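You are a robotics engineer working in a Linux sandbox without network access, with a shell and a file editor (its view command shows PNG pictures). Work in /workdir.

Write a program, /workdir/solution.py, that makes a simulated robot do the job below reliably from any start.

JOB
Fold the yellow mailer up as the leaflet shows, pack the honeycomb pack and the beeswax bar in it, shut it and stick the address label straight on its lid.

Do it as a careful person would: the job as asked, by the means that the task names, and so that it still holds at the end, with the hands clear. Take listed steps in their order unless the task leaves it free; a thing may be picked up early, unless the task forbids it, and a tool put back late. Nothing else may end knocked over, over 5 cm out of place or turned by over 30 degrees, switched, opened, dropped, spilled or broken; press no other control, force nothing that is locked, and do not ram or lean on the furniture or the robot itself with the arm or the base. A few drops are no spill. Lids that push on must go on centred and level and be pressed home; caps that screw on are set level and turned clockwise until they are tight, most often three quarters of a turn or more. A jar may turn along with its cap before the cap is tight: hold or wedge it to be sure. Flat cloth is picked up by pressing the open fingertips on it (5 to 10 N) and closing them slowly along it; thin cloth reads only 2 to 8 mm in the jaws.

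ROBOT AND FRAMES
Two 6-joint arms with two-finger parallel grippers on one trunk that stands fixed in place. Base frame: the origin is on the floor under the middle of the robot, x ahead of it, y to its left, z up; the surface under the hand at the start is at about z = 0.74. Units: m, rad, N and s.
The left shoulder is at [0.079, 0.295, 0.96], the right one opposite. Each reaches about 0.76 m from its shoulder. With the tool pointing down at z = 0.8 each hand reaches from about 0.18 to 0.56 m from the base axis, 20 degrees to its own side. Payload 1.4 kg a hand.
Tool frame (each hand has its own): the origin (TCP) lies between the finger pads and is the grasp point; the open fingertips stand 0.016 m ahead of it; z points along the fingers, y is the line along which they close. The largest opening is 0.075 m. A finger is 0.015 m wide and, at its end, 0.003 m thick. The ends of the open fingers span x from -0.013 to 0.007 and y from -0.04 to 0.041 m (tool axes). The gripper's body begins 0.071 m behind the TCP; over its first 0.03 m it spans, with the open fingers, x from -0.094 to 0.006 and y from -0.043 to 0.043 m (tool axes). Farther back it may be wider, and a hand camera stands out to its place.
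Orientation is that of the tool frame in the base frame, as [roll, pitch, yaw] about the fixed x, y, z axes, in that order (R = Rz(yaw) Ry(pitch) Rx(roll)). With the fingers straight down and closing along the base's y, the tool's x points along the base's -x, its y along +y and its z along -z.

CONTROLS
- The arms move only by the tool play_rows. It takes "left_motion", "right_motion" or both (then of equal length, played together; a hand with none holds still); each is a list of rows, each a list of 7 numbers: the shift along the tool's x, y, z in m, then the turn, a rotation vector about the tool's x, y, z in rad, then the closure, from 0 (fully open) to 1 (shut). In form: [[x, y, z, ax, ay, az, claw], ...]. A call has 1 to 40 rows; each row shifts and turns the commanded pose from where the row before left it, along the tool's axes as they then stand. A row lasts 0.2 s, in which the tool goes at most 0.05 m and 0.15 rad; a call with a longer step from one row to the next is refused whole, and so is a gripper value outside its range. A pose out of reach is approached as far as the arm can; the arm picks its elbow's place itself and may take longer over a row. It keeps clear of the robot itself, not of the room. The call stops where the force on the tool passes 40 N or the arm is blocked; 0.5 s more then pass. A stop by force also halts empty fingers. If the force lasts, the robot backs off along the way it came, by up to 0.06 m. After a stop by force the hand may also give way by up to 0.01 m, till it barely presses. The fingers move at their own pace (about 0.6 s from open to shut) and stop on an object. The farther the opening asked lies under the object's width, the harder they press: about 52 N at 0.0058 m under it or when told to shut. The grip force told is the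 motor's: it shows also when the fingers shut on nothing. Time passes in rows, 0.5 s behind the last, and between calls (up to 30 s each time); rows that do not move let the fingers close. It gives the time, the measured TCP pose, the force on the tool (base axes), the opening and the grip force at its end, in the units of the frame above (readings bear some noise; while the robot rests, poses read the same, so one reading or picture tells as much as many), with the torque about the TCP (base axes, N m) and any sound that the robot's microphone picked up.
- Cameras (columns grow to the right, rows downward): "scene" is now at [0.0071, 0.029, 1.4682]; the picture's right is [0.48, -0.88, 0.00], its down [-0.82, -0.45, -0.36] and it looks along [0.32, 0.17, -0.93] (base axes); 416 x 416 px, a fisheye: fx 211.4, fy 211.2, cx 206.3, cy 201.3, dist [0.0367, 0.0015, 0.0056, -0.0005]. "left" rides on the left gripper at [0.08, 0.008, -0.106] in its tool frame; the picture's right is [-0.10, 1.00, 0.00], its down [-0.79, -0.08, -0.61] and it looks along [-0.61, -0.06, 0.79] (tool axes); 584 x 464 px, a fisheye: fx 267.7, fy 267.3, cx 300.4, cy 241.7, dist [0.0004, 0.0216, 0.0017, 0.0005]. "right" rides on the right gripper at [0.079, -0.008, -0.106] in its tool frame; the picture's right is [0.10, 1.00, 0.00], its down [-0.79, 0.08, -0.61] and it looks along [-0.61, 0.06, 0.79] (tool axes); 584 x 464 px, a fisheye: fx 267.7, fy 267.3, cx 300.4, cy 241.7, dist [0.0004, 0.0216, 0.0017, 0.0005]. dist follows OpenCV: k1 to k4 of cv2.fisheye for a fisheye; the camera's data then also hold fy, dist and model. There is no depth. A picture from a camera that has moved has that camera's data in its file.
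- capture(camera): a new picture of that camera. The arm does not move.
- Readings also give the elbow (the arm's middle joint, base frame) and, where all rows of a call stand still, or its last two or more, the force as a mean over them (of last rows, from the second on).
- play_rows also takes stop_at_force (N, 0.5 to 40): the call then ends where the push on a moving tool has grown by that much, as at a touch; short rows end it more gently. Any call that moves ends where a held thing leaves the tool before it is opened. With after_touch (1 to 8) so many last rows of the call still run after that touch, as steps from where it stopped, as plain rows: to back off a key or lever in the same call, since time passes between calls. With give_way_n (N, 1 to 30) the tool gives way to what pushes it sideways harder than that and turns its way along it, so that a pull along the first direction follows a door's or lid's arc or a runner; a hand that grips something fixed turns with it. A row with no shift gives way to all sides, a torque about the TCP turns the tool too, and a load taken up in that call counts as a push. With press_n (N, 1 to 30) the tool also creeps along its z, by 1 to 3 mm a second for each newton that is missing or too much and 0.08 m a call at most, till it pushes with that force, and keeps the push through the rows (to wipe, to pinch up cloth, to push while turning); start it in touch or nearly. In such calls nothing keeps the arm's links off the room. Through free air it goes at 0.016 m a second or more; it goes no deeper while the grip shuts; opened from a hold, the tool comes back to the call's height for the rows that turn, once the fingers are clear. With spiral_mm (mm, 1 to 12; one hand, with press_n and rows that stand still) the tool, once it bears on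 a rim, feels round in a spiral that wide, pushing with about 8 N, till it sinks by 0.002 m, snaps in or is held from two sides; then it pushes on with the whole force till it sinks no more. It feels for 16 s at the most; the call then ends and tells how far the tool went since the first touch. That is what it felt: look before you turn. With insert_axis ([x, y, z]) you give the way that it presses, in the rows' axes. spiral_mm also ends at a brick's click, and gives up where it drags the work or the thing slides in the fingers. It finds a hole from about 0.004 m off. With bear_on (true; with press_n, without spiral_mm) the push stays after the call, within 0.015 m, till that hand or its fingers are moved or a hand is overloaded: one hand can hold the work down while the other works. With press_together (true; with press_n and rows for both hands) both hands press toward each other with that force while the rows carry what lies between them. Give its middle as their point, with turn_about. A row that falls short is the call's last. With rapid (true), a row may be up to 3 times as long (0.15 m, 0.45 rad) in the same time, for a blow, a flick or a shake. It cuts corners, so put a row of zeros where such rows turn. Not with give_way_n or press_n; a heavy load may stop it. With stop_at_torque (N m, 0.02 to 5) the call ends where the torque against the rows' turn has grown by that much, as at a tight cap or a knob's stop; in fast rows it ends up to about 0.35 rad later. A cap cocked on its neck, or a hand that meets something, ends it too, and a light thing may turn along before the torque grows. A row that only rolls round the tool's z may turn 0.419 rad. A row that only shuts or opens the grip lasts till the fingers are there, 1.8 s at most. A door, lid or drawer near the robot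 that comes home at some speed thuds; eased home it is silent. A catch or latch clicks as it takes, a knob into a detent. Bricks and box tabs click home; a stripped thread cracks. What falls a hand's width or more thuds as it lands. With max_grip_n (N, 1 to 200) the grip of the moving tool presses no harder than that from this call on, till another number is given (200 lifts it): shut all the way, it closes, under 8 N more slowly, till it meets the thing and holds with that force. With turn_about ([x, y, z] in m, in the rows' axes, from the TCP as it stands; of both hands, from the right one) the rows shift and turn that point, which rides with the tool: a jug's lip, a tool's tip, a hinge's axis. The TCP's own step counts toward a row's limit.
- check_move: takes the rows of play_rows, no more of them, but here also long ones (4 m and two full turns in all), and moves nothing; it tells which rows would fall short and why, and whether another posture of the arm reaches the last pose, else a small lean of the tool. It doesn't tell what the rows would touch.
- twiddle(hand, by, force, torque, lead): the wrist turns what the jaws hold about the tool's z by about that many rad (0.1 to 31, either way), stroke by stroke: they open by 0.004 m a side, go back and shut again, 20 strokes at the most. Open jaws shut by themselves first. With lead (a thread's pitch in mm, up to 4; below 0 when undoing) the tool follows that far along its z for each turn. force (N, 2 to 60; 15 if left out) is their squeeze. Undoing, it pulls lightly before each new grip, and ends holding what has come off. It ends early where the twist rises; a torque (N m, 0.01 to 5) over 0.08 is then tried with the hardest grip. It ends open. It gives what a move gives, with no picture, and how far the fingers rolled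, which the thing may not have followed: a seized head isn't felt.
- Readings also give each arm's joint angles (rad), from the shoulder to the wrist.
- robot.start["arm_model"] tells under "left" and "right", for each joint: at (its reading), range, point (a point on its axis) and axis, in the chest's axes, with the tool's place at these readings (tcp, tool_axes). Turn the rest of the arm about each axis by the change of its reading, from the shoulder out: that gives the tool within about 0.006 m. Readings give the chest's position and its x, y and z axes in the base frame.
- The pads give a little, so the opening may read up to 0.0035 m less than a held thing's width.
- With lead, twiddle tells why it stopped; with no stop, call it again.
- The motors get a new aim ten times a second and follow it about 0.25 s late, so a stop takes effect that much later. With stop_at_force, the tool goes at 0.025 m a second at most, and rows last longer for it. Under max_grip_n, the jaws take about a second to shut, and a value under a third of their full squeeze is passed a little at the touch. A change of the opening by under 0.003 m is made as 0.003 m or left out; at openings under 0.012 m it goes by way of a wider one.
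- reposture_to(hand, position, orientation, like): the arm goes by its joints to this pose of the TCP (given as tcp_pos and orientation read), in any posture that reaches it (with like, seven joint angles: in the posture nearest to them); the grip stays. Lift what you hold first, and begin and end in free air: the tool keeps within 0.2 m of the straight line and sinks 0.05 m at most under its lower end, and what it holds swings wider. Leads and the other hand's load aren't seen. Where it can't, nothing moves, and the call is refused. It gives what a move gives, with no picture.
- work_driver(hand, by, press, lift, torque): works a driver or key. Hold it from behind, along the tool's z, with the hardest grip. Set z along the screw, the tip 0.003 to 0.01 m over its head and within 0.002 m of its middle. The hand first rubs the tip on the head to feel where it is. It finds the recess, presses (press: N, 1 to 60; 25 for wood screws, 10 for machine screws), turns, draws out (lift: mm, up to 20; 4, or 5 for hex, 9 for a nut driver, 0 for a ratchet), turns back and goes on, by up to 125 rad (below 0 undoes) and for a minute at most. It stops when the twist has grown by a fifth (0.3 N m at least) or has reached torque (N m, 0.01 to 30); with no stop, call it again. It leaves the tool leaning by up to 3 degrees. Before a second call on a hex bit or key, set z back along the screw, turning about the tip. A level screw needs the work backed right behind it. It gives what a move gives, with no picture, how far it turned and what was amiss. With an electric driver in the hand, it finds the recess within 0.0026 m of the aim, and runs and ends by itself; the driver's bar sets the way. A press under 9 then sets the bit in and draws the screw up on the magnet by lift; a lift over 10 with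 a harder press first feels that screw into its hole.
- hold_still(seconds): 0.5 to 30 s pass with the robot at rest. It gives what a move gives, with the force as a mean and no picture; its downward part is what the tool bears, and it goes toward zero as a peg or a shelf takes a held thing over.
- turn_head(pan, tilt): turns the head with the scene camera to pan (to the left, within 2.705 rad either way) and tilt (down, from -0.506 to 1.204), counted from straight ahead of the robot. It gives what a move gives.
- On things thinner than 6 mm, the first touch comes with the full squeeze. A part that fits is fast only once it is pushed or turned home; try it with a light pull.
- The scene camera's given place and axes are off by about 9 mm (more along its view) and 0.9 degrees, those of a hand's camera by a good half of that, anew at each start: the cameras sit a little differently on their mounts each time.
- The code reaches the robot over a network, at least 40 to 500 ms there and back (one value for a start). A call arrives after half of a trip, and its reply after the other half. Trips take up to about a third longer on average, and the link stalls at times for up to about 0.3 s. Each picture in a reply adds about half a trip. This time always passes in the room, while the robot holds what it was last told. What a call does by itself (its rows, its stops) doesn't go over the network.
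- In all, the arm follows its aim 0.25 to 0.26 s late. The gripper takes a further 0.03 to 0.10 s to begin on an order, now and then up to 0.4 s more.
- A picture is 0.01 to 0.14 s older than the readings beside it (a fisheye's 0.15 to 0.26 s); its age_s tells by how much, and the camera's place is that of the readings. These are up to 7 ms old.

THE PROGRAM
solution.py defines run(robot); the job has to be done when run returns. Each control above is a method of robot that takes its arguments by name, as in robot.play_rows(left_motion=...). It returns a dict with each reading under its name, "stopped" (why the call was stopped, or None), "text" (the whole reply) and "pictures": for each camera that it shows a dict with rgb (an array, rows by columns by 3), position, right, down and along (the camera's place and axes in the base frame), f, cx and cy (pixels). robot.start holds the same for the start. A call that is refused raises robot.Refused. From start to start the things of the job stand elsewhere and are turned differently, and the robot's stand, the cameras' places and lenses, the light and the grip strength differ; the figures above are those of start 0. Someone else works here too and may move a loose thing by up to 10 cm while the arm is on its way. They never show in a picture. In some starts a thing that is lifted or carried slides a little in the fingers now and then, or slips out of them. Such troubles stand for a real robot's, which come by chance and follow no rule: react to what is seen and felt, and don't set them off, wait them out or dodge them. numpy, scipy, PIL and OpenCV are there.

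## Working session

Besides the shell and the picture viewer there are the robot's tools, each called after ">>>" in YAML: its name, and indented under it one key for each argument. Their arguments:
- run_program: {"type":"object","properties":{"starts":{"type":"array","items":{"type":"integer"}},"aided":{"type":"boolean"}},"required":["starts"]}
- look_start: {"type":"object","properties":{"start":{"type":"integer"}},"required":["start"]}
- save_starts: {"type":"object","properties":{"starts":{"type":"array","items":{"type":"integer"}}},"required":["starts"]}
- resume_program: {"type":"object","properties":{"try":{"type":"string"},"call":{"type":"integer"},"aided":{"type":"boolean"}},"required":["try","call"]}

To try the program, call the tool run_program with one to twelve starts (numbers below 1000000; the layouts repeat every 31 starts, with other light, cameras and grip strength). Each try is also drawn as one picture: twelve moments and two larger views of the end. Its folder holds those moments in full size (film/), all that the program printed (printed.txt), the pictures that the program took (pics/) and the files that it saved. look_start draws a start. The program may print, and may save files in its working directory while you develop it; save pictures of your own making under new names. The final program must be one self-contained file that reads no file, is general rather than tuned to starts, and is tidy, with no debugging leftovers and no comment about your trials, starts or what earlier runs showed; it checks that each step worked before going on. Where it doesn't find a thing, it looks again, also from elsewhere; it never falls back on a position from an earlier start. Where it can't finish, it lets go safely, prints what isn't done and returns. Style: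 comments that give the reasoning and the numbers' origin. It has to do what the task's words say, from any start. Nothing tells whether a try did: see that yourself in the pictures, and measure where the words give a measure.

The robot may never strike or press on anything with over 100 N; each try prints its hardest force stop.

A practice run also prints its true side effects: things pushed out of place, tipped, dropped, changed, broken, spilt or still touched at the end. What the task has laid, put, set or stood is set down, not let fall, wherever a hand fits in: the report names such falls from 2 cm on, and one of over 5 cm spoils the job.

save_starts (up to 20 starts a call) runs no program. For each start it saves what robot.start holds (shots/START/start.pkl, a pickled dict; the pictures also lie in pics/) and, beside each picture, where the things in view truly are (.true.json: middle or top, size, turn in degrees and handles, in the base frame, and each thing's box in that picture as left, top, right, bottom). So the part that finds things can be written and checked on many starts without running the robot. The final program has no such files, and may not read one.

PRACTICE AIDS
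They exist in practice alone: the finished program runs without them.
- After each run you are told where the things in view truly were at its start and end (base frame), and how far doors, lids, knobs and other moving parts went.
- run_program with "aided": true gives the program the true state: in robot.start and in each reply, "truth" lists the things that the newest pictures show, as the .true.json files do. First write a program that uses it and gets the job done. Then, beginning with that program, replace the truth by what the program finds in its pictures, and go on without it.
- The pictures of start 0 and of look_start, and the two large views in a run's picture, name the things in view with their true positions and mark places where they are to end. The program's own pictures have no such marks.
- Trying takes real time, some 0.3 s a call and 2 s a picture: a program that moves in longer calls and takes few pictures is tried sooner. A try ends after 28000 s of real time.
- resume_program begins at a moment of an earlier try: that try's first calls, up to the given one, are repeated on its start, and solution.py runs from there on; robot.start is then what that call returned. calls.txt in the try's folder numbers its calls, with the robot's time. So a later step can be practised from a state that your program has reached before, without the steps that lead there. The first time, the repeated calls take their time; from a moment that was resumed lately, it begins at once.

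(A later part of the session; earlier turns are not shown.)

```bash
cd /workdir/dev; cat p_work.py
```

```text
OTHER = {"left": "right", "right": "left"}
# the front edge of the robot's trunk, on which the arms stand
TRUNK = skin(block((0.1, 0.14), (-0.4, 0.4), (0.85, 0.9)), 0.015)
# Of each thing: its size in mm, the height it lies at, its kind of colour, and the side of the table where the search begins.
THINGS = {"feeder": ((120, 112, 76), TABLE, "dark", -0.3), "label": ((50, 80, 0.2), TABLE + 0.0755, "white", -0.3),
          "bar": ((75, 32, 20), TABLE, "yellow", 0.3), "pack": ((84, 57, 27), TABLE, "pale", 0.3)}
GOODS = ("pack", "bar")
FLOOR = TABLE + CARD / 1000


def gap(points, tree):
    return min(tree.query(points, distance_upper_bound=0.04)[0].min(), 0.04)


def near(a, b, metres, degrees, symmetry=360):
    """Whether two poses lie within some distance and angle of each other."""
    return np.hypot(a.x - b.x, a.y - b.y) < metres and abs((a.yaw - b.yaw + symmetry / 2) % symmetry - symmetry / 2) < degrees


class Room:
    """How much room a hand has, as a part of what it needs: 38 mm to the robot, 10 mm to card and things, 15 mm over the table."""

    def __init__(self, arm, hard, soft):
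        self.arm = arm
        self.hard, self.soft = cKDTree(np.vstack([TRUNK] + hard)), cKDTree(np.vstack([TRUNK] + soft))

    def at(self, q, claw, tips=True):
        """Without tips, the fingers' ends may come down to the table."""
        points = self.arm.shape(q, claw)
        low = points[:, 2] if tips else points[np.linalg.norm(points - self.arm.aim_at(q, claw).p, axis=1) > 0.06, 2]
        # the robot itself keeps its hands 20 mm off its trunk's edge, and stops short of an aim that lies nearer
        ahead = points[(points[:, 2] < 0.89) & (np.abs(points[:, 1]) < 0.43), 0].min(initial=1) - 0.163
        return min(gap(points, self.hard) / 0.038, gap(points, self.soft) / 0.01, (low.min() - TABLE) / 0.015, ahead / 0.012)

    def best(self, choices, aims=lambda choice: choice, least=-1.0):
        """The first of the choices whose aims are all in reach and have room, else the one that has most."""
        best = (least, None)
        for choice in choices:
            room = 1.0
            for aim in aims(choice):
                q = self.arm.posture(aim)
                room = min(room, least if q is None else self.at(q, aim.claw, False))
                if room <= best[0]:
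                    break
            if room > best[0]:
                best = (room, choice)
            if room >= 1:
                break
        if best[0] < 0.8: print("tight", self.arm.name, round(best[0], 2))  # dev
        if best[1] is None:
            raise Upset(f"the {self.arm.name} hand does not reach there")
        return best[1]


class Worker:
    """What all steps need: moving through free air, pressing, pinching, and knowing where things are."""

    def __init__(self, robot):
        self.rig = Rig(robot)
        self.arms = self.rig.arms
        self.eyes = Eyes(self.rig)
        # only the middle of the first search: the blank is looked for within 35 cm of it, turned any way
        self.box = Box(0.45, 0, 0)
        # at the last look: the angles that fitted best, and the part of its silhouette that the mailer left unfilled, in square cm
        self.seeming, self.misfit = {}, 0.0
        self.things = {}
        # where each hand took up what it carries
        self.origins = {}
        self.table = None

    def room(self, hand, folds=(), beside=None, but=()):
        """The room left by the things and the card (but for those named), by the card in further states (folds),
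        and by the other hand at some aims (beside)."""
        other = self.arms[OTHER[hand]]
        beside = [other.aim] if beside is None else beside
        soft = [fold if isinstance(fold, np.ndarray) else self.box.standing(fold, but) for fold in (None, *folds)]
        soft += [thing.points() for name, thing in self.things.items() if name not in but]
        return Room(self.arms[hand], [other.sweep(beside)] if beside else [], soft + ([self.table.wall] if self.table else []))

    def travel(self, hand, goal, rest=0):
        """Go through free air. Lines between postures stay in reach; detours lead over the top or round by the shoulder."""
        arm, room, out = self.arms[hand], self.room(hand), -SIGN[hand]
        start = arm.aim
        posture = lambda aim, q=arm.q_home: arm.solve(aim.tip(), aim.R, q)[0]
        first, last = arm.q_goal, posture(goal)
        enough = min(1, room.at(first, start.claw) * 0.9, room.at(last, goal.claw) * 0.9)
        lifts = np.array([(0, 0, 0), (0, 0, 0.06), (0, 0, 0.13), (-0.05, out * 0.06, 0.08), (0, out * 0.12, 0.1), (0, 0, 0.22)])
        outs, ins = [posture(start.but(lift), first) for lift in lifts], [posture(goal.but(lift), last) for lift in lifts]
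        middles = [[]] + [[posture(Aim([0.33, out * 0.33, TABLE + z], DOWN, 0))] for z in (0.16, 0.26)]
        routes = [[first, a] + middle + [b, last] for a in outs for b in ins for middle in middles]
        known = {}

        def leg(a, b):
            if (id(a), id(b)) not in known:
                postures = np.linspace(a, b, int(np.abs(b - a).max() / 0.05) + 2)
                known[id(a), id(b)] = min(room.at(q, start.claw if a is first else goal.claw) for q in postures)
            return known[id(a), id(b)]

        best = (-np.inf, None)
        for route in sorted(routes, key=lambda route: np.linalg.norm(np.diff(route, axis=0), axis=1).sum()):
            least = np.inf
            for a, b in zip(route, route[1:]):
                least = min(least, leg(a, b))
                if least <= best[0]:
                    break
            else:
                best = (least, route)
                if least >= enough:
                    break
        if best[0] < enough: print("tight travel", hand, round(best[0], 2), round(enough, 2))  # dev
        path = []
        for a, b in zip(best[1], best[1][1:]):
            p, q = arm.aim_at(a, 0), arm.aim_at(b, 0)
            rows = max(np.linalg.norm(q.p - p.p) / 0.04, np.linalg.norm(rotvec(p.R.T @ q.R)) / 0.125, np.abs(b - a).max() / 0.15)
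            path += [arm.aim_at(q, start.claw if a is first else goal.claw) for q in np.linspace(a, b, int(np.ceil(rows - 0.02)) + 1)[1:]]
        self.rig.go(hand, *path, goal, step=0.049, turn=0.148, rest=rest)

    def touch(self, hand, aim):
        """Come down on something, and give the shift from the aim to its true height. The calibration leaves up to 5 mm of doubt
        about that. The arm yields 0.7 mm to a newton, and the hand another 0.2 mm, which the readings do not show."""
        arm = self.arms[hand]
        self.rig.go(hand, aim.but(UP * 0.004), aim.but(-UP * 0.004), step=0.004, rest=1)
        # in free air the reading stays within 4 N and the hand within 4 mm of its aim
        if arm.force[2] < 7 and arm.where()[2] - arm.aim.p[2] < 0.0055:
            self.rig.go(hand, aim.but(-UP * 0.008), rest=1)
        self.show("touch", hand)  # dev
        return UP * (arm.where()[2] - aim.p[2] + 0.0002 * arm.force[2])

    def press(self, hand, aim, force):
        """Touch first, then bear on: a fingertip that is loaded in the air runs sideways."""
        self.bear(hand, aim.but(self.touch(hand, aim)), force)

    def bear(self, hand, aim, force):
        arm = self.arms[hand]
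        self.rig.go(hand, aim.but(-UP * 0.0002 * force, push=-UP * force), rest=1)
        self.show("press", hand)  # dev
        # a hand that leans bends more than is allowed for
        if arm.force[2] < 0.9 * force:
            self.rig.go(hand, arm.aim.but(push=-UP * min(2.1 * force - arm.force[2], 1.5 * force)), rest=1)
            self.show("more", hand)  # dev

    def pressing(self, hand, points):
        """Ways to press on some points with the lowest corner of the shut fingertips, upright hands first."""
        turns = [tool(rz(yaw) @ Y, rz(yaw) @ -X, lean, pitch) for yaw in sorted(range(-120, 121, 20), key=lambda yaw: abs(yaw - 10 * SIGN[hand]))
                 for pitch in (0, 15, 30, 42) for lean in (0, -15, 15, -30, 30, -42, 42)]
        return [[Aim(p, R, 1, corner(R)) for p in points] for R in sorted(turns, key=lambda R: round(R[2, 2], 3)) if R[2, 2] < -0.63]

    def pinch(self, hand, aim, depth=0.03, shut=None):
        """Come along the fingers, and shut them on card."""
        self.travel(hand, aim.but(-aim.R[:, 2] * depth))
        self.confirm()
        self.rig.go(hand, aim, step=0.015, max_grip_n=200)
        self.rig.go(hand, shut or aim.but(claw=1), rest=1)
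        self.show("pinched", hand)  # dev
        self.check_pinch(hand)

    def check_pinch(self, hand):
        # card of 2.6 mm reads 1.3 to 2.5 mm, since the pads give
        if self.arms[hand].width < 0.0007:
            raise Upset(f"the {hand} hand has no card between its fingers")

    def let_go(self, hand, depth=0.045):
        aim = self.arms[hand].aim
        aim = aim.but(claw=min(aim.claw, claw(25)), push=np.zeros(3), twist=np.zeros(3))
        self.rig.go(hand, aim, rest=2, max_grip_n=200)
        self.rig.go(hand, aim.but(-aim.R[:, 2] * depth), step=0.02)

    def stow(self, *hands):
        """Let go of the card, and take the hands out of the scene camera's view of the table."""
        for hand in hands or HANDS:
            with contextlib.suppress(Upset):
                self.withdraw(hand)
            # a hand that has met something on the way backs off from there and looks for another way
            if hand in self.rig.blocked:
                self.withdraw(hand)

    def withdraw(self, hand):
        arm, aside = self.arms[hand], Aim([0.22, -SIGN[hand] * 0.52, 0.97], rz(-SIGN[hand] * 40) @ DOWN, 1)
        blocked = hand in self.rig.blocked
        self.rig.blocked.discard(hand)
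        if (blocked or arm.aim.claw == 1) and arm.width > 0.0007 and not len(arm.load):
            self.let_go(hand)
        elif blocked or arm.aim.push.any():
            slack = arm.aim.but(push=np.zeros(3))
            self.rig.go(hand, slack, slack.but(-slack.R[:, 2] * 0.01 + UP * 0.015))
        if not np.allclose(arm.aim.p, aside.p, atol=0.03):
            self.travel(hand, aside)

    def give_up(self):
        """Take back what is carried, let go, and get out of the way."""
        for hand, arm in self.arms.items():
            with contextlib.suppress(Upset, self.rig.robot.Refused):
                if len(arm.load):
                    self.travel(hand, self.origins[hand].but(UP * 0.02))
                    self.rig.go(hand, self.origins[hand], step=0.005, rest=1)
                    arm.load = Arm.load
                    self.rig.go(hand, arm.aim.but(claw=0), arm.aim.but(UP * 0.05, claw=0), step=0.01, max_grip_n=200)
                self.stow(hand)

    def views(self):
        """Pictures of the table to search in: straight ahead, then with the head turned other ways."""
        self.stow()
        yield self.eyes.view()
        for pan, tilt in ((0.5, 1.1), (-0.5, 1.1), (0, 0.9)):
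            self.rig.robot.turn_head(pan=pan, tilt=tilt)
            self.rig.wait(0.5)
            view = self.eyes.view()
            self.rig.robot.turn_head(pan=0, tilt=1.2)
            yield view

    def locate(self, view, box, *wider):
        """The mailer in a picture: where it was, or else in ever wider searches (metres, degrees). Gives it, the part of its
        outline that was found, and the creases' angles as they seem."""
        loose = {name: 8 for name, angle in box.angles.items() if angle}
        best, found = view.refine(box, "yellow", loose)
        for reach, turn in ((0.13, 35), *wider):
            other, better = view.refine(view.match(box, "yellow", reach, range(-turn, turn + 1, 5))[0], "yellow", loose, (8, 5, 3, 2))
            if better > 1.2 * found:
                best, found = other, better
            if found > 0.7:
                break
        return box.at(best.x, best.y, best.yaw), found, best.angles

    def glance(self, view, others=(), wider=()):
        """Find the mailer, folded as is thought unless one of some other states fills its silhouette better by 5 square cm. Tells whether it was seen."""
        fits = [self.locate(view, self.box.at(self.box.x, self.box.y, self.box.yaw, **state), *wider) for state in ({}, *others)]
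        gains = [view.agreement(box) + 5 * (k == 0) for k, (box, *_) in enumerate(fits)]
        box, found, seeming = fits[np.argmax(gains)]
        self.seen(view, box, found, gains)  # dev
        if found > 0.35:
            self.box, self.seeming, self.misfit = box, seeming, view.misses(box)
        return found > 0.35

    def look(self, *others):
        """Find the mailer and whatever else has been moved. Gives the picture."""
        for view in self.views():
            # the folded box looks much the same from behind, so only the flat blank is tried all the way round
            if self.glance(view, others, [(0.35, 80 if self.box.angles["back"] else 180)]):
                gone = [name for name, thing in self.things.items() if thing.base == FLOOR or thing.base == TABLE and view.misses(thing) > 4]
                for name in gone + ["label"] * ("feeder" in gone and "label" in self.things):
                    self.find(name, view)
                return view
        raise Unfinished("the mailer was not found")

    def moved(self):
        """The mailer may have been moved while a hand was on its way."""
        return self.eyes.view().misses(self.box) > self.misfit + 4

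    def confirm(self):
        if self.moved():
            raise Upset("the mailer is not where it was")

    def besides(self, name):
        return [thing for other, thing in self.things.items() if other != name]

    def likeliest(self, name, rough, match):
        """The best match, and its score, of a thing at a rough place. One of the goods that has fallen may lie on its side,
        but that has to show clearly."""
        length, width, height = THINGS[name][0]
        flat = match(Thing(rough.x, rough.y, rough.yaw, (length, width, height), rough.base))
        tipped = match(Thing(rough.x, rough.y, rough.yaw, (length, height, width), rough.base)) if name in GOODS else flat
        self.likelies(name, flat, tipped)  # dev
        return tipped if tipped[1] > flat[1] + 0.06 else flat

    def spot(self, view, name, reach):
        """A thing's place in one picture, or None."""
        size, base, kind, side = THINGS[name]
        known = name != "label" and grown(view.covers(self.box, *self.besides(name)), 0.004)
        last = self.things.get(name, Thing(0.45, side, 0, size, base))
        rough, _ = view.match(Thing(last.x, last.y, last.yaw, last.size, base if name in GOODS else last.base), kind, reach, range(0, 180, 10), known)
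        # the silhouette changes with the place, so it is drawn anew where the thing was found
        thing, score = self.likeliest(name, rough, lambda thing: view.match(thing, kind, 0.04, range(-8, 9, 4), known))
        thing, found = view.refine(thing, kind, radii=(5, 3, 2) if view.source[0] == "scene" else (12, 7, 4, 2))
        self.spotted(view, name, thing, score, found)  # dev
        return thing if score > 0.42 and found > 0.25 else None

    def boxed(self, view, name):
        """The place of one of the goods inside the open box, or None."""
        box = self.box
        if name in GOODS and box.angles["right inner"]:
            opening = fill([view.shadow(placed(block((-86, 86), (-53, 53), [58]), box))])
            blind = ~opening | grown(view.covers(*self.besides(name)), 0.004)
            thing, score = self.likeliest(name, Thing(box.x, box.y, box.yaw, None, FLOOR),
                                          lambda thing: view.match(thing, "bright", 0.08, range(0, 180, 5), blind, 0))
            self.spotted(view, name, thing, score, -1)  # dev
            # the smooth shading of an empty floor scores up to 0.3, a sharp outline about 0.5
            return thing if score > 0.38 else None

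    def find(self, name, view=None):
        for view in itertools.chain([view] if view else [], self.views()):
            thing = self.boxed(view, name) or self.spot(view, name, 0.4)
            if thing:
                self.things[name] = thing
                return thing
        raise Unfinished(f"the {name} was not found")

    def viewpoints(self, hand, count):
        """Postures of many kinds from which a hand's camera sees the blank in the half of its picture that the fingers leave free."""
        arm, room, middle, chosen = self.arms[hand], self.room(hand), self.box.p(*PIVOT), []
        out = np.degrees(np.arctan2(*(middle - arm.point[0])[1::-1]))
        for turn, lean, pitch, back in qmc.Halton(4, seed=len(self.eyes.sights)).random(300):
            R = rz(out + 160 * turn - 80) @ tool(Y, -X, 70 * lean - 35, 45 * pitch)
            aim = Aim(middle - R @ (unit([-0.35, 0, 1]) * (0.22 + 0.11 * back) + [0.08, 0, -0.122]), R, 1)
            q = arm.posture(aim)
            if q is not None and aim.p[2] > TABLE + 0.07 and room.at(q, 1) >= 1:
                chosen.append((q, aim))
                if len(chosen) == count:
                    break
        while chosen:
            chosen.sort(key=lambda choice: np.abs(choice[0] - arm.q_goal).max())
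            yield chosen.pop(0)[1]

    def calibrate(self, count):
        """The readings are some degrees off. The blank's known outline, seen from many postures, tells by how much."""
        eyes, todo, view = self.eyes, list(HANDS), self.look()
        eyes.blanks.append(self.box)
        eyes.sight(view)
        for _ in range(5):
            hand, before, first = todo[0], self.box, len(eyes.sights)
            for aim in self.viewpoints(hand, count):
                self.travel(hand, aim, rest=1)
                eyes.sight(eyes.view(hand))
            view = self.look()
            # the pictures count only if the blank has lain still meanwhile
            if near(before, self.box, 0.004, 1) and len(eyes.sights) >= first + count // 2:
                todo.pop(0)
            else:
                del eyes.sights[first:]
                eyes.blanks.append(self.box)
            eyes.sight(view)
            if not todo:
                eyes.calibrate()
                for arm in self.arms.values():
                    arm.aim = arm.aim_at(arm.q_goal, arm.aim.claw)
                self.box = eyes.blanks[-1]
                return
        raise Unfinished("the hands' cameras did not see the blank well")
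```

```bash
cd /workdir/dev; cat lg.sh; cat x_dev.py
```

```text
# compact log of a run: lg.sh RUN:START [from-stage [to-stage]] 
d=$(ls -d /workdir/runs/$(printf %03d ${1%%:*})_start${1##*:})
awk -v a="${2:-find}" -v b="${3:-zzz}" '/^== /{if(p&&s==b)exit; s=$2; if(s==a)p=1} p' $d/log.txt | grep -v "${X:-^pitch\|^hold\| let \|located$}" | sed -E 's/([0-9])\.[0-9]? /\1 /g; s/([0-9])\.[0-9]?\]/\1]/g; s/\[ +/[/g; s/ +/ /g; s/ \]/]/g; s/ w0 g3[0-9]//g; s/np.float64//g' | cut -c1-${W:-190}

import time, pickle, os, base64, io, zlib, traceback
np.set_printoptions(precision=1, suppress=True, linewidth=170)
_log=open('log.txt','w')
def print(*a):
    _log.write(' '.join(str(x) for x in a)+'\n'); _log.flush()
def pname(n):
    n=n[14:]
    return {'front wall':'front','back wall':'back','tuck flap':'tuck'}.get(n) or n.replace('lid wing','wing').replace('wall top','top').replace(' wall','')
def short(n): return n if ' ' not in n else n[0].upper()+''.join(w[0] for w in n.split()[1:])
n4=1
class Dev:
    gauge=(0j,1+0j); things={}; first=0; true=None; shown={}; rec=[]; calls=0; job=None; extra=''
def read_truth(reply):
    T=reply.get('truth')
    if not T: return
    if Dev.true is None: Dev.true=Box(0,0,0)
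    T=[dict(t) for t in T]
    for t in T:
        for k in('centre','pivot'):
            if k in t: c=Dev.gauge[0]+Dev.gauge[1]*complex(*t[k][:2]); t[k]=[round(float(c.real),3+(n4)),round(float(c.imag),3+n4),t[k][2]]
        if 'yaw' in t: t['yaw']=round(float(t['yaw']+np.degrees(np.angle(Dev.gauge[1]))),1)
    B=Dev.true; P=[];Q=[]
    for t in T:
        if t['name']=='yellow mailer': B.x,B.y=t['centre'][:2]; B.yaw=t['yaw']; B.tilt=t['tilt']; P.append((0,0)); Q.append(t['centre'][:2])
        elif 'now' in t: B.angles[pname(t['name'])]=t['now']
        else:
            for n in THINGS:
                if t['name'].endswith(n) and 'centre' in t:
                    o=Dev.things.get(n); Dev.things[n]=t
                    if o and n!='label' and Dev.job and n in Dev.job.things and np.linalg.norm(np.subtract(o['centre'],t['centre']))>0.012: print('  MOVED',n,o['centre'],o['yaw'],'->',t['centre'],t['yaw'],t['tilt'])
    fr=B.frames()
    for t in T:
        if 'now' in t:
            n=pname(t['name']); R,o=fr[n]; a=PANELS[n][1]
            if n in('front','back','lid','tuck') or n.split()[1] in('outer','top','inner'): P.append((R@[*a,0]+o)[:2]/1000); Q.append(t['pivot'][:2])
    if len(P)>=4:
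        P=np.array(P)@[1,1j];Q=np.array(Q)@[1,1j]; r=np.sum((Q-Q.mean())*np.conj(P-P.mean())); r/=abs(r); o=Q.mean()-r*P.mean()
        B.x,B.y,B.yaw=o.real,o.imag,np.degrees(np.angle(r))
def snap(job,q,w):
    b=Dev.true or job.box
    if b: Dev.rec.append(dict(q=q,w=w,box=(b.x,b.y,b.yaw,dict(b.angles)),tag=job.tag))
class Spy:
    def __init__(s,r): s.r=r; s.start=r.start; s.Refused=r.Refused
    def __getattr__(s,n):
        def f(**k):
            o=getattr(s.r,n)(**k); Dev.calls+=1; read_truth(o)
            for l in o['text'].split('\n'):
                if any(w in l for w in('sound','heard','click','thud','slip','left the')): print('  >>',l[:200])
            if Dev.job and n!='capture':
                for q,w in o.get('trace',[({h:np.array(o[h+'_joint angles'])[JOINTS] for h in HANDS},{h:o[h+'_grip_width'] for h in HANDS})]): snap(Dev.job,q,w)
            return o
        return f
def show(job,tag,*hands):
    B=Dev.true
    if B is None: return
    o=[f'{len(Dev.rec)-1} {tag}']; M=job.box
    for h in hands:
        a=job.arms[h]; o.append(f"{h[0]}:{M.local(a.where())} lag{M.R.T@(a.where()-a.aim.p)*1000} F{M.R.T@a.force}"+(f" w{a.width*1000:.1f} g{job.rig.reply[h+'_finger_force']:.0f}" if job.rig.reply[h+'_finger_force']>1 else ''))
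    d=M.local(B.p(0,0,0)); dy=(B.yaw-M.yaw+180)%360-180
    if np.hypot(*d[:2])>1.5 or abs(dy)>0.7: o.append(f'M({d[0]:.0f},{d[1]:.0f},{dy:.0f})')
    if getattr(B,'tilt',0): o.append(f'tilt{B.tilt}')
    for n,v in B.angles.items():
        if abs(v-Dev.shown.get(n,0))>=1.5: o.append(f'{short(n)}={v:.0f}'); Dev.shown[n]=v
    print(*o)
def spoil(job,side):
    job.spoilt=getattr(job,'spoilt',{}); n=job.spoilt[side]=job.spoilt.get(side,0)+1
    return job.rig.robot.start['time']==0 and SPOIL and n<=3 and round(job.rig.robot.start['left_tcp_pos'][0],4) in SPOIL
SPOIL=[]
Job.spoil=spoil
Job.show=show; Job.tag=''
def misses(rig,paths):
    for hand in paths:
        a=rig.arms[hand]
        if a.miss>0.002: print("out of reach",a.name,np.round(a.aim.p*1000),round(a.miss,4),np.degrees(a.q_goal))
        a.miss=0.0
Rig.misses=misses
def planned(job,view):
    print("stations",[(round(b.x,3),round(b.y,3)) for b in job.stations.values()])
    pickle.dump(dict(lens=view.lens,p=view.p,R=view.R,box=(job.box.x,job.box.y,job.box.yaw),things={n:(t.x,t.y,t.yaw,t.size,t.base) for n,t in job.things.items()}),open('plan.pkl','wb'))
Job.planned=planned
wrap=lambda a,m=360:(a+m/2)%m-m/2
def seen(job,view,box,found,gains):
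    if len(gains)>1: print('  states',np.round(np.array(gains)-gains[0]+5))
    B=Dev.true
    if B is None: print('  look',round(box.x*1000),round(box.y*1000),round(box.yaw,1),f'found{found:.2f}'); return
    e=B.local(box.p(0,0,0)); m=job.box.local(B.p(0,0,0))
    print(f'  look ({B.x*1000:.0f},{B.y*1000:.0f},{B.yaw:.0f}) err({e[0]:.1f},{e[1]:.1f},{wrap(box.yaw-B.yaw):.1f}) found{found:.2f} moved({m[0]:.0f},{m[1]:.0f},{wrap(B.yaw-job.box.yaw):.0f})',
          *[f'{short(n)}{box.angles[n]:.0f}/{B.angles[n]:.0f}' for n in PANELS if abs(box.angles[n]-B.angles[n])>8])
    Dev.views.append(dict(tag=job.tag,lens={k:v for k,v in view.lens.items()},p=view.p,R=view.R,true=(B.x,B.y,B.yaw,dict(B.angles)),belief=(job.box.x,job.box.y,job.box.yaw,dict(job.box.angles)),q={h:(a.q,a.width) for h,a in job.arms.items()}))
def spotted(job,view,name,thing,score,found):
    t=Dev.things.get(name)
    print(f'  spot {view.source[0]} {name} ({thing.x*1000:.0f},{thing.y*1000:.0f},{thing.yaw:.0f}) score{score:.2f} found{found:.2f}',
          f"err({(thing.x-t['centre'][0])*1000:.1f},{(thing.y-t['centre'][1])*1000:.1f},{wrap(thing.yaw-t['yaw'],180):.1f})" if t else '')
def measured(job,view,bodies,held,found):
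    t=Dev.things.get('label')
    print('  held',held,f'found{found:.2f}',bodies[0].mean(0)*1000,t and (t['centre'],t['yaw'],t['tilt']))
Job.likelies=lambda job,name,a,b:name in GOODS and b[1]>a[1]-0.05 and b[1]>0.33 and print(f'  lies {name} {a[1]:.2f} {b[1]:.2f}')
Job.seen=seen;Job.spotted=spotted;Job.measured=measured;Dev.views=[]
_cal=Job.calibrate
def calibrate(job,count):
    _cal(job,count);B=Dev.true;print('  cal',len(job.eyes.sights),'res',np.sqrt(np.mean(job.eyes.res**2)).round(2),'worst',np.sqrt(np.mean(job.eyes.res**2,1)).max().round(2))
    if B:
        r=np.exp(1j*np.radians(job.box.yaw-B.yaw));o=complex(job.box.x,job.box.y)-r*complex(B.x,B.y);print('  gauge',round((job.box.x-B.x)*1000,1),round((job.box.y-B.y)*1000,1),round(wrap(job.box.yaw-B.yaw),1))
        Dev.gauge=(o+r*Dev.gauge[0],r*Dev.gauge[1]);Dev.things={};job.rig.wait(0.5)
Job.calibrate=calibrate
class Saver(pickle.Pickler):
    def persistent_id(s,o):
        if isinstance(o,Spy): return 'robot'
        if isinstance(o,type) and globals().get(o.__name__) is o and o.__module__==Job.__module__: return o.__name__
        if isinstance(o,np.ndarray) and o.ndim==3 and o.dtype==np.uint8: return 'None'
        if isinstance(o,View): return 'None'
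class Loader(pickle.Unpickler):
    def persistent_load(s,n): return s.robot if n=='robot' else globals().get(n)
def save_state(job,name):
    f=io.BytesIO(); Saver(f).dump(dict(gauge=Dev.gauge,true=Dev.true,things=Dev.things,shown=Dev.shown,job=job))
    pickle.dump(dict(calls=Dev.calls,data=zlib.compress(f.getvalue())),open(f'state_{name}.pkl','wb'))
EXPECT=dict(rbe=['right back ear'],lbe=['left back ear'],lfe=['left front ear'],rfe=['right front ear'],front=['front'],lr=['left inner'],rr=['right inner'],wings=['right wing','left wing'])
def run(robot):
    global RUN
    t0=time.time(); robot=Spy(robot)
    if STATE and robot.start['time']>0:
        RUN,st=STATE[min(STATE,key=lambda t:abs(t-robot.start['time']))]; st=pickle.loads(base64.b64decode(st)); L=Loader(io.BytesIO(zlib.decompress(st['data']))); L.robot=robot; d=L.load()
        Dev.gauge=d.get('gauge',Dev.gauge); Dev.first=Dev.calls=st['calls']; Dev.true,Dev.things,Dev.shown,job=d['true'],d['things'],d['shown'],d['job']
    else: job=Job(robot)
    Dev.job=job
    try:
        for name,(_,f) in zip(NAMES,job.steps()):
            if name not in RUN: continue
            save_state(job,name); job.tag=name; print('==',name,job.rig.reply['time'],Dev.calls,round(time.time()-t0)); f(); job.show('done')
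            if Dev.true and name in EXPECT:
                bad=[(k,Dev.true.angles[k]) for k in EXPECT[name] if Dev.true.angles[k]<70]
                if bad: print('FAILED',bad); break
        else: print('== DONE',job.rig.reply['time'],Dev.calls,round(time.time()-t0))
        save_state(job,'end')
    except Exception as e:
        print('FAILED',repr(e)); print(traceback.format_exc()[-900:] if not isinstance(e,(Unfinished,Upset)) else '')
    finally:
        pickle.dump(dict(rec=Dev.rec,err={h:a.err for h,a in job.arms.items()}),open('rec.pkl','wb')); pickle.dump(Dev.views,open('views.pkl','wb'))
NAMES='find bring rbe front lfe lbe rfe lr rr seat pack wings tuck close turn label'.split()
_put=Job.put
def put(job,name,goal,grip):
    if TRIAL and name=='pack' and goal.base==FLOOR and not hasattr(job,'tried') and round(job.rig.robot.start['left_tcp_pos'][0]*1e4)%4==0:
        job.tried=1;print('Trying a misplaced pack');goal=Thing(*job.box.p(0,4,0)[:2],goal.yaw+10,goal.size,FLOOR)
    _put(job,name,goal,grip)
Job.put=put;TRIAL=False
```

```bash
cd /workdir/dev; cat p_core.py
```

```text
import contextlib
import itertools
import re
from functools import partial

import cv2
import numpy as np
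from scipy.spatial import ConvexHull, cKDTree
from scipy.spatial.transform import Rotation
from scipy.stats import qmc

HANDS = ("left", "right")
TABLE = 0.74
X, Y, UP = np.eye(3)


class Upset(Exception):
    """A step has gone wrong in a way that a fresh look and another try may mend."""


class Unfinished(Exception):
    """The job cannot go on."""


def unit(v):
    v = np.asarray(v, float)
    return v / np.linalg.norm(v)


def rot(v):
    """Rotation matrix of a rotation vector (Rodrigues)."""
    return cv2.Rodrigues(np.asarray(v, float))[0]


def rotvec(R):
    return Rotation.from_matrix(R).as_rotvec()


def rx(deg):
    return rot([np.radians(deg), 0, 0])


def ry(deg):
    return rot([0, np.radians(deg), 0])


def rz(deg):
    return rot([0, 0, np.radians(deg)])


def cross(a, b):
    return np.array([a[1] * b[2] - a[2] * b[1], a[2] * b[0] - a[0] * b[2], a[0] * b[1] - a[1] * b[0]])


DOWN = np.diag([-1.0, 1.0, -1.0])
TIP = np.array([0.0, 0.0, 0.016])
JOINTS = [0, 1, 3, 4, 5, 6]
STIFFNESS = np.array([250, 300, 250, 12, 12, 9.0])


def skin(corners, spacing):
    """Points all over the convex hull of some corners, about spacing apart."""
    corners, points = np.array(corners, float), []
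    for a, b, c in corners[ConvexHull(corners).simplices]:
        n = int(max(np.linalg.norm(b - a), np.linalg.norm(c - a), np.linalg.norm(c - b)) / spacing) + 1
        points += [a + (b - a) * i / n + (c - a) * j / n for i in range(n + 1) for j in range(n + 1 - i)]
    points = np.array(points)
    return points[np.unique(np.round(points / spacing), axis=0, return_index=True)[1]]


def block(xs, ys, zs):
    return np.array([[x, y, z] for x in xs for y in ys for z in zs], float)


def tube(a, b, radius, rings):
    u = unit(cross(b - a, [0.3, 0.5, 0.8]))
    v = cross(unit(b - a), u)
    turn = np.arange(10)[:, None] * np.pi / 5
    return (np.linspace(a, b, rings)[:, None] + radius * (np.cos(turn) * u + np.sin(turn) * v)).reshape(-1, 3)


# The hand's shape in tool axes. A finger is a triangular blade: straight on the camera's side, sloping by 45 degrees on
# the other, 3 mm thick at its end. Behind it come the gripper's body, its motor and the camera on a stalk.
BLADE = np.r_[skin(np.r_[block((6, -6), (0, 3), (16,)), block((6,), (0, 22), (-55,)), block((-60,), (0, 24), (-35, -55))], 6),
              skin(np.r_[block((6,), (0, 22), (-55, -71)), block((-60,), (0, 24), (-35,)), block((-100,), (0, 28), (-45, -71))], 10)] / 1000
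PALM = np.r_[skin(block((-94, 6), (-43, 43), (-101, -71)), 12), tube(np.array([-44, 0, -101]), np.array([-44, 0, -200]), 33, 7),
             tube(np.array([-10, 0, -100]), np.array([80, 0, -122]), 12, 8), skin(block((68, 98), (-22, 22), (-136, -104)), 10)] / 1000


class Arm:
    """One arm's kinematics, as read and as it truly stands."""

    load = np.zeros((0, 3))

    def __init__(self, name, start):
        m = start["arm_model"][name]
        self.name = name
        chest = np.array(start["chest position"])
        self.at = np.array(m["at"])[JOINTS]
        self.range = np.array(m["range"])[JOINTS]
        self.point = np.array(m["point"])[JOINTS] + chest
        self.axis = np.array([unit(m["axis"][j]) for j in JOINTS])
        self.tcp = np.array(m["tcp"]) + chest
        self.tool = Rotation.from_matrix(np.array(m["tool_axes"]).T).as_matrix()
        # errors: 6 joint offsets, foot turn and shift, camera mount turn and shift
        self.err = np.zeros(18)
        self.aim = None
        self.miss = 0.0  # dev
        self.read(start)
        self.sync()
        self.q_home = self.q

    def read(self, reply):
        n = self.name
        self.q = np.array(reply[n + "_joint angles"])[JOINTS]
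        self.p = np.array(reply[n + "_tcp_pos"])
        self.R = Rotation.from_euler("xyz", reply[n + "_orientation"]).as_matrix()
        self.force = np.array(reply.get(n + "_mean force", reply[n + "_wrist_force"]))
        self.width = reply[n + "_grip_width"]

    def sync(self):
        self.cmd = (self.p, self.R)
        self.aim = Aim(*self.pose(), self.aim.claw if self.aim else 0.0)
        self.q_goal = self.q

    def chain(self, q):
        R, t = np.eye(3), np.zeros(3)
        axes, points = [], []
        for j in range(6):
            a, p = R @ self.axis[j], R @ self.point[j] + t
            axes.append(a)
            points.append(p)
            Q = rot(a * (q[j] - self.at[j]))
            R, t = Q @ R, Q @ (t - p) + p
        return R @ self.tcp + t, R @ self.tool, np.array(axes), np.array(points)

    def true_chain(self, q, err=None):
        err = self.err if err is None else err
        p, R, axes, points = self.chain(q + err[:6])
        F, foot = rot(err[6:9]), self.point[0]
        return F @ (p - foot) + foot + err[9:12], F @ R, axes @ F.T, (points - foot) @ F.T + foot + err[9:12]

    def exact_q(self):
        """Joint angles refined by the pose reading, which has more digits."""
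        p, R, axes, points = self.chain(self.q)
        J = np.vstack([np.cross(axes, p - points).T, axes.T * 0.1])
        e = np.r_[self.p - p, rotvec(self.R @ R.T) * 0.1]
        return self.q + np.linalg.solve(J.T @ J + 1e-4 * np.eye(6), J.T @ e)

    def pose(self):
        """True place of the shut fingertips and the tool's axes."""
        p, R = self.true_chain(self.exact_q())[:2]
        return p + R @ TIP, R

    def solve(self, tip, R, q):
        """Joint angles for a true pose, and how far they miss it."""
        p = tip - R @ TIP
        for _ in range(40):
            pq, Rq, axes, points = self.true_chain(q)
            e = np.r_[p - pq, rotvec(R @ Rq.T) * 0.2]
            miss = np.linalg.norm(e)
            if miss < 2e-5:
                break
            J = np.vstack([np.cross(axes, pq - points).T, axes.T * 0.2])
            step = np.linalg.solve(J.T @ J + 1e-5 * np.eye(6), J.T @ e)
            step *= min(1.0, 0.4 / np.abs(step).max())
            new = np.clip(q + step, self.range[:, 0] + 0.01, self.range[:, 1] - 0.01)
            if np.abs(new - q).max() < 1e-5:
                break
            q = new
        return q, miss

    def posture(self, aim):
        """The joint angles for an aim; None unless there is room to spare at the joints and the elbow is not yet straight."""
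        # the fourth joint lies about 0.25 m behind the fingertips, which rules most poses out at once
        if np.linalg.norm(aim.tip() + aim.R @ [-0.044, 0, -0.256] - self.point[1]) > 0.55:
            return None
        q, miss = self.solve(aim.tip(), aim.R, self.q_home)
        points = self.chain(q)[3]
        spare = np.minimum(q - self.range[:, 0], self.range[:, 1] - q).min()
        return q if miss < 1e-3 and spare > 0.08 and np.linalg.norm(points[3] - points[1]) < 0.497 else None

    def aim_at(self, q, claw):
        p, R = self.true_chain(q)[:2]
        return Aim(p + R @ TIP, R, claw)

    def shape(self, q, claw):
        """Points on the hand, the wrist and the forearm."""
        p, R, axes, at = self.true_chain(q)
        finger = BLADE + [0, 0.0375 * (1 - claw), 0]
        return np.r_[np.r_[finger, finger * [1, -1, 1], PALM, self.load] @ R.T + p, tube(at[3] - 0.038 * axes[3], at[3] + 0.038 * axes[3], 0.033, 5),
                     tube(at[4] - 0.07 * axes[4], at[4] + 0.02 * axes[4], 0.03, 6), tube(at[3], at[2] + 0.04 * UP, 0.03, 14)]

    def sweep(self, aims):
        return np.vstack([self.shape(self.solve(aim.tip(), aim.R, self.q_home)[0], aim.claw) for aim in aims])

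    def row(self, aim):
        """The row that takes the commanded pose to an aim."""
        self.q_goal, miss = self.solve(aim.tip(), aim.R, self.q_goal)
        self.miss = max(self.miss, miss)  # dev
        axes, points = self.true_chain(self.q_goal)[2:]
        p, R = self.chain(self.q_goal + (np.cross(axes, aim.p - points) @ aim.push + axes @ aim.twist) / STIFFNESS)[:2]
        p0, R0 = self.cmd
        shift, turn = R0.T @ (p - p0), rotvec(R0.T @ R)
        # a row that would be too long is cut to the limit; the next one makes up for it
        part = 1 / max(1, np.linalg.norm(shift) / 0.0495, np.linalg.norm(turn) / 0.149)
        self.cmd, self.aim = (p0 + R0 @ shift * part, R0 @ rot(turn * part)), aim
        return [float(v) for v in np.r_[shift * part, turn * part, aim.claw]]

    def where(self):
        """True place of the tool point that the last aim was about."""
        tip, R = self.pose()
        return tip + R @ (self.aim.at - TIP)


class Aim:
    """Where a point of the tool (at) is to be, the tool's axes, the closure and the force it is to exert."""

    twist = np.zeros(3)

    def __init__(self, p, R, claw, at=TIP, push=(0, 0, 0), twist=(0, 0, 0)):
        self.p, self.R, self.claw = np.asarray(p, float), R, float(claw)
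        self.at, self.push, self.twist = np.asarray(at, float), np.asarray(push, float), np.asarray(twist, float)

    def tip(self):
        return self.p + self.R @ (TIP - self.at)

    def but(self, shift=0.0, **changes):
        values = dict(p=self.p + shift, R=self.R, claw=self.claw, at=self.at, push=self.push, twist=self.twist)
        return Aim(**{**values, **changes})

    def turned(self, point, Q):
        return self.but(p=point + Q @ (self.p - point), R=Q @ self.R)

    def toward(self, other, t):
        p = self.p + self.R @ (other.at - self.at)
        R = self.R @ rot(rotvec(self.R.T @ other.R) * t)
        return Aim(p + (other.p - p) * t, R, other.claw, other.at, self.push + (other.push - self.push) * t,
                   self.twist + (other.twist - self.twist) * t)


class Rig:
    def __init__(self, robot):
        self.robot = robot
        self.reply, self.clicks, self.blocked = robot.start, 0, set()
        self.arms = {h: Arm(h, robot.start) for h in HANDS}

    def note(self, reply):
        self.reply = reply
        self.clicks += (reply.get("heard") or "").count("click")
        for arm in self.arms.values():
            arm.read(reply)
        return reply

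    def anchor(self, hand):
        """Rows are relative; an absolute order to stay put tells what the commanded pose is."""
        arm = self.arms[hand]
        p, R = arm.p, arm.R
        try:
            self.note(self.robot.reposture_to(hand=hand, position=p.tolist(), like=list(self.reply[hand + "_joint angles"]),
                                              orientation=Rotation.from_matrix(R).as_euler("xyz").tolist()))
        except self.robot.Refused:
            pass
        arm.sync()
        arm.cmd = (p, R)

    def move(self, paths, step=0.035, turn=0.12, rest=0, tries=3, **options):
        """paths: {hand: [Aim, ...]}, equally long, with straight lines between."""
        steps = {hand: [] for hand in paths}
        for goals in zip(*paths.values()):
            starts = [(steps[hand] or [self.arms[hand].aim])[-1] for hand in paths]
            n = max(max(1, np.linalg.norm(b.tip() - a.tip()) / step, np.linalg.norm(rotvec(a.R.T @ b.R)) / turn, np.linalg.norm(b.push - a.push) / 3)
                    for a, b in zip(starts, goals))
            for hand, a, b in zip(paths, starts, goals):
                steps[hand] += [a.toward(b, t) for t in np.linspace(0, 1, int(np.ceil(n - 1e-6)) + 1)[1:]]
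        steps = {hand: aims + aims[-1:] * rest for hand, aims in steps.items()}
        count = len(steps[hand])
        for first in range(0, count, 40):
            rows = {hand + "_motion": [self.arms[hand].row(aim) for aim in aims[first:first + 40]] for hand, aims in steps.items()}
            self.misses(paths)  # dev
            reply = self.note(self.robot.play_rows(**rows, **options))
            if reply["stopped"] or "out of reach" in reply["text"]:
                print("stopped:", reply["stopped"], [l for l in reply["text"].split("\n") if "out of reach" in l])  # dev
                # a stop voids the commands of both arms, so a hand that was holding has to bear on again
                resting = {hand: [arm.aim] for hand, arm in self.arms.items() if hand not in paths}
                for hand in HANDS:
                    self.anchor(hand)
                if resting and tries:
                    self.move(resting, tries=0)
                short = re.search(r"out of reach.*?row (\d+)", reply["text"])
                row = re.search(r"row (\d+) \((\w+) hand", reply["stopped"] or "")
                lost = row and "left the tool" in reply["stopped"]
                if lost and len(self.arms[row[2]].load):
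                    self.arms[row[2]].load = Arm.load
                    raise Upset("a thing has slipped out of the fingers")
                # Card that springs off a finger also counts as a thing lost, and a row that falls short ends the call.
                # The move then goes on; only a blocked moving hand is a reason to give it up.
                if reply["stopped"] and (not row or row[2] in paths and not lost):
                    self.blocked.update(paths)
                    raise Upset("a hand has met something in its way")
                done = first + (int(row[1]) - 1 if row else int(short[1]) if short else count)
                if done < count and not tries:
                    raise Upset("a hand does not get there")
                if done < count:
                    self.move({hand: aims[done:] for hand, aims in steps.items()}, step, turn, 0, tries - 1, **options)
                return

    def go(self, hand, *path, **options):
        self.move({hand: path}, **options)

    def wait(self, seconds):
        self.note(self.robot.hold_still(seconds=seconds))


def tool(jaws, camera, lean=0.0, pitch=0.0):
    """Tool axes: fingers down, closing along jaws, the camera on the given side; the tips are then swung
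    away from the camera by pitch and toward jaws by lean (degrees)."""
    x = cross(UP, jaws)
    x = unit(x) * np.sign(x @ camera)
    R = np.c_[x, cross(-UP, x), -UP]
    return rot(cross(-UP, unit(jaws)) * np.radians(lean)) @ rot(cross(UP, x) * np.radians(pitch)) @ R


def fingertip(R, toward, opening):
    """The tool point at the gripping face's end, on the finger that lies toward this direction. It is the corner
    on the camera's side, which is lowest when the tips swing away from the camera."""
    return TIP + [0.006, np.sign(R[:, 1] @ toward) * opening / 2000, 0]


def corner(R):
    """The lowest corner of the shut fingertips."""
    return TIP + [0.006, -0.003 * np.sign(R[2, 1]), 0]


def claw(opening):
    """The closure for an opening in mm."""
    return 1 - opening / 75
```

```bash
cd /workdir/dev; for r in 66 67; do for d in ../runs/0${r}_start*; do s=${d##*start}; echo "$r:$s $(awk '/^== /{s=$2} (s=="tuck"||s=="close") && / (touch|press|more) r:/' $d/log.txt | sed -E 's/^[0-9]+ //; s/ w[0-9.]+ g[0-9]+//; s/\[ +/[/g; s/ +/ /g; s/ M\(/M(/; s/ [A-Za-z]+=[0-9-]+//g; s/ r://' | head -4| tr '\n' ';')"; done; done | cut -c1-330
```

```text
66:1 touch[92.8 0.8 57.6] lag[-1.7 -4.2 5.6] F[1.9 -0.7 6.3]M(-1,-1,0);press[96.8 -1.6 52.9] lag[2.3 -6.6 -2.4] F[-0.6 0.9 20.1]M(-1,-1,0);touch[93.2 0.6 57.7] lag[-1.3 -4.4 5.7] F[1.3 -1.9 6.1]M(-1,-2,0);press[96.4 -2.3 52.8] lag[1.9 -7.3 -2.5] F[0.7 -0.2 22. ]M(-1,-2,0);
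66:11 touch[92.6 5.2 59.2] lag[-1.9 0.2 7.2] F[3.1 -1.5 10.1]M(-1,-3,1);press[95.7 3.9 54.6] lag[1.2 -1.1 -2.9] F[0.6 -1. 17.3]M(-1,-3,1);touch[93.2 5.3 58. ] lag[-1.3 0.3 6. ] F[3.5 -1.3 9.2]M(-1,-3,1);press[96.1 3. 53.9] lag[1.6 -2. -2.3] F[2.6 1. 22.1]M(-1,-3,0);
66:16 
66:2 touch[94.3 7.9 58.6] lag[-0.2 2.9 6.6] F[4. 0.4 9.8]M(-2,-2,-1);press[97.1 5.9 55.2] lag[2.6 0.9 -1.7] F[3.2 0.7 21.3]M(-2,-2,-1);touch[94.1 8.1 58.8] lag[-0.4 3.1 6.8] F[3.6 1.8 8.9]M(-2,-2,-0);press[97.1 6.2 55.2] lag[2.6 1.2 -1.7] F[2.4 -0.8 21.8]M(-2,-2,-0);
66:22 touch[93.3 5.9 59.5] lag[-1.2 0.9 7.5] F[2.1 -2.4 4.8];press[95.9 3.7 55. ] lag[1.4 -1.3 -1.9] F[0.2 2.6 18.3];touch[94.1 6.4 58.8] lag[-0.4 1.4 6.8] F[3. -2.3 5.5];press[96.7 3.9 55.2] lag[2.2 -1.1 -1.2] F[1.5 1.6 18.4];
66:23 touch[91.3 -0.7 59. ] lag[-3.2 -5.7 7. ] F[3.7 -1. 9.5]M(-1,-2,-0);press[94.9 -2.3 54.8] lag[0.4 -7.3 -2.5] F[0.4 -1.2 16.3]M(-1,-2,-0);touch[92.2 -1.2 58.4] lag[-2.3 -6.2 6.4] F[0.9 -0.1 6.4]M(-1,-1,0);press[95.4 -3.5 54.3] lag[0.9 -8.5 -1.7] F[0.4 0.9 19. ]M(-1,-1,0);
66:32 
66:42 touch[93.7 3.3 57.7] lag[-0.8 -1.7 5.7] F[2.5 -0.4 8.3]M(-2,-2,0);press[96.5 1.8 53.9] lag[2. -3.2 -1.8] F[2.5 -0.6 21.6]M(-2,-2,0);touch[93.2 4.1 57.5] lag[-1.3 -0.9 5.5] F[2.5 0.2 8.4]M(-3,-3,0);press[96.2 1.5 53.4] lag[1.7 -3.5 -2.1] F[0.8 -0.3 20.7]M(-3,-3,0);
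66:500 touch[92. 4.2 58.4] lag[-2.5 -0.8 6.4] F[3.6 -1.8 10.1]M(-2,-2,0);press[94.2 1.6 54.2] lag[-0.3 -3.4 -2.6] F[1. 1.3 20.3]M(-2,-2,0);touch[91.9 5.5 58. ] lag[-2.6 0.5 6. ] F[2.4 -0.5 7.2]M(-1,-2,-0);press[94.6 2.6 54.2] lag[0.1 -2.4 -1.6] F[1.3 1.5 20.9]M(-1,-2,-0);
66:53 touch[95.3 4.9 58.3] lag[0.8 -0.1 6.3] F[2.6 0.3 9.1];press[98.4 2.2 54.1] lag[3.9 -2.8 -2.4] F[1.5 -0.2 21.4];touch[95.5 5.6 58.1] lag[1. 0.6 6.1] F[4.7 -0.7 9.6]M(1,-1,-0);press[98.5 3. 54.3] lag[4. -2. -2.2] F[1.5 1.3 20.5]M(1,-1,-0);
66:777 touch[95.4 3.8 58.8] lag[0.9 -1.2 6.8] F[1.6 -2.6 6. ]M(-0,-3,1);press[99.2 1.9 55.3] lag[4.7 -3.1 -1.1] F[-1.4 1. 19.4]M(-0,-3,1);touch[95.4 2.7 59. ] lag[0.9 -2.3 7. ] F[1.2 0.2 6.3]M(0,-3,0);press[99.5 1.2 55.5] lag[5. -3.8 -1.2] F[-0.4 1.8 19. ]M(-0,-3,0);
66:9 touch[91.4 3.9 58.1] lag[-3.1 -1.1 6.1] F[4.8 -2.6 10.5];press[94.2 2.1 54. ] lag[-0.3 -2.9 -2.6] F[2. -0.3 21.9];touch[92.5 3.3 58. ] lag[-2. -1.7 2. ] F[3.2 -2.4 7.1];press[96.1 -0.1 52.7] lag[1.6 -5.1 -3.2] F[1.4 0.5 22.8];
67:11 touch[93.5 3.4 58.7] lag[-1. -1.6 6.7] F[4.5 0.2 10.4]M(1,-3,-0);press[96.5 2.1 54.5] lag[2. -2.9 -2.7] F[1.4 -0.3 21.3]M(1,-3,-0);touch[94. 3. 58.2] lag[-0.5 -2. 6.2] F[3.1 -0.7 8.5]M(-0,-3,0);press[97.2 1.4 54.3] lag[2.7 -3.6 -2. ] F[0.1 0.9 21.5]M(-0,-3,0);
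67:118 
67:16 touch[94.7 3.2 57.3] lag[0.2 -1.8 5.3] F[3. -0.2 9.8];press[97.8 0.8 53. ] lag[3.3 -4.2 -2.7] F[2.6 0.7 22. ];touch[93.6 2.6 57.2] lag[-0.9 -2.4 5.2] F[3.3 -1. 8.6]M(1,-1,-0);press[96.4 0.2 52.8] lag[1.9 -4.8 -2.6] F[3.6 -1.6 23. ]M(1,-1,-0);
67:23 touch[89.2 4.9 56.1] lag[-5.3 -0.1 4.1] F[-0.2 -0.2 2.9];touch[92.6 2.2 58.2] lag[-5.9 -2.8 6.2] F[2. -1.1 6.8];touch[97.4 2.1 57.8] lag[-5.1 -2.9 5.8] F[1.1 -0.9 7.2];touch[101.9 2.5 56.2] lag[-4.6 -2.5 4.2] F[0.3 -0.1 6.7];
67:32 touch[91.7 3.1 58.1] lag[-2.8 -1.9 6.1] F[3.5 -1.5 8.6]M(-2,-1,0);press[95.1 1.5 54.4] lag[0.6 -3.5 -1.9] F[2.3 -1. 20.9]M(-2,-1,0);touch[92.6 3.5 58. ] lag[-1.9 -1.5 6. ] F[3.9 -0.7 11.1]M(-1,-1,0);press[96.1 1.3 53.9] lag[1.6 -3.7 -2.6] F[2.1 0.6 21.5]M(-1,-1,0);
67:42 touch[93.5 6.7 57.1] lag[-1. 1.7 5.1] F[2.7 -0.4 9.3]M(-3,-2,-0);press[96.9 4. 52.3] lag[2.4 -1. -3.1] F[3.2 -1.2 22.8]M(-3,-2,-0);touch[92.9 6.7 57. ] lag[-1.6 1.7 5. ] F[4.2 -1.5 8.8]M(-3,-2,0);press[96.6 4.2 52.1] lag[2.1 -0.8 -3.1] F[2.1 1.7 21.9]M(-3,-2,0);
67:63 touch[93.5 2.6 57.9] lag[-1. -2.4 5.9] F[3.3 -1.9 9. ]M(-1,-2,1);press[96.8 0.4 54.2] lag[2.3 -4.6 -1.9] F[2.2 1. 20.2]M(-1,-2,1);touch[93.4 3.5 57.9] lag[-1.1 -1.5 5.9] F[3.9 -0.6 10.8]M(-1,-3,1);press[96.5 1.4 54.2] lag[2. -3.6 -2.3] F[2.1 1.2 22. ]M(-1,-3,1);
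67:66 touch[90.4 4.6 55.2] lag[-4.1 -0.4 3.2] F[-0.5 0.2 3. ];press[92.3 2.4 49.1] lag[-2.2 -2.6 -3.1] F[-1.7 -0.1 16.6];touch[91.2 3.6 57.8] lag[-3.3 -1.4 5.8] F[4.3 -1.2 9.4];press[94.2 1.2 54.4] lag[-0.3 -3.8 -1.7] F[0.7 0.5 20.1];
67:71 touch[94. 4. 57.8] lag[-0.5 -1. 5.8] F[2.5 1.3 8.9]M(-2,-1,1);press[97.9 2.5 54.5] lag[3.4 -2.5 -1.5] F[-0.9 1. 18.4]M(-2,-1,1);touch[93.1 3.2 57.5] lag[-1.4 -1.8 5.5] F[2.8 -0.9 9.1]M(-2,-2,1);press[96.3 1.7 54.1] lag[1.8 -3.3 -1.7] F[3.5 0.2 22.2]M(-2,-2,1);
67:84 touch[93. 4.2 57.3] lag[-1.5 -0.8 5.3] F[2.6 -0.8 9.1];press[95.6 2. 53. ] lag[1.1 -3. -2.5] F[2.5 -0.9 23.1];touch[93.5 4.2 57.2] lag[-1. -0.8 5.2] F[3.6 -2.4 7.7];press[96.8 1.9 53.1] lag[2.3 -3.1 -2. ] F[1.2 -1.9 23. ];
67:92 touch[91.4 2.8 58.3] lag[-3.1 -2.2 6.3] F[4.7 -0.1 12.8]M(-2,-1,0);press[93.7 0.3 54.1] lag[-0.8 -4.7 -3.1] F[1.9 1.5 21.5]M(-2,-1,0);touch[90.9 3.9 57.7] lag[-3.6 -1.1 5.7] F[4. -1.1 10.3]M(-3,-1,0);press[94.1 0.3 53.5] lag[-0.4 -4.7 -2.7] F[1.3 1.1 22.4]M(-3,-1,0);
67:95 touch[92.3 4.6 59. ] lag[-2.2 -0.4 7. ] F[2.3 -0.3 8.2];press[95.1 2.1 55. ] lag[0.6 -2.9 -2. ] F[1.5 -1.3 19.6];touch[93.8 5.1 58.4] lag[-0.7 0.1 6.4] F[3.8 -0.9 9.1];press[96.9 3. 55.1] lag[2.4 -2. -1.5] F[1.1 -1.3 20.1];
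```

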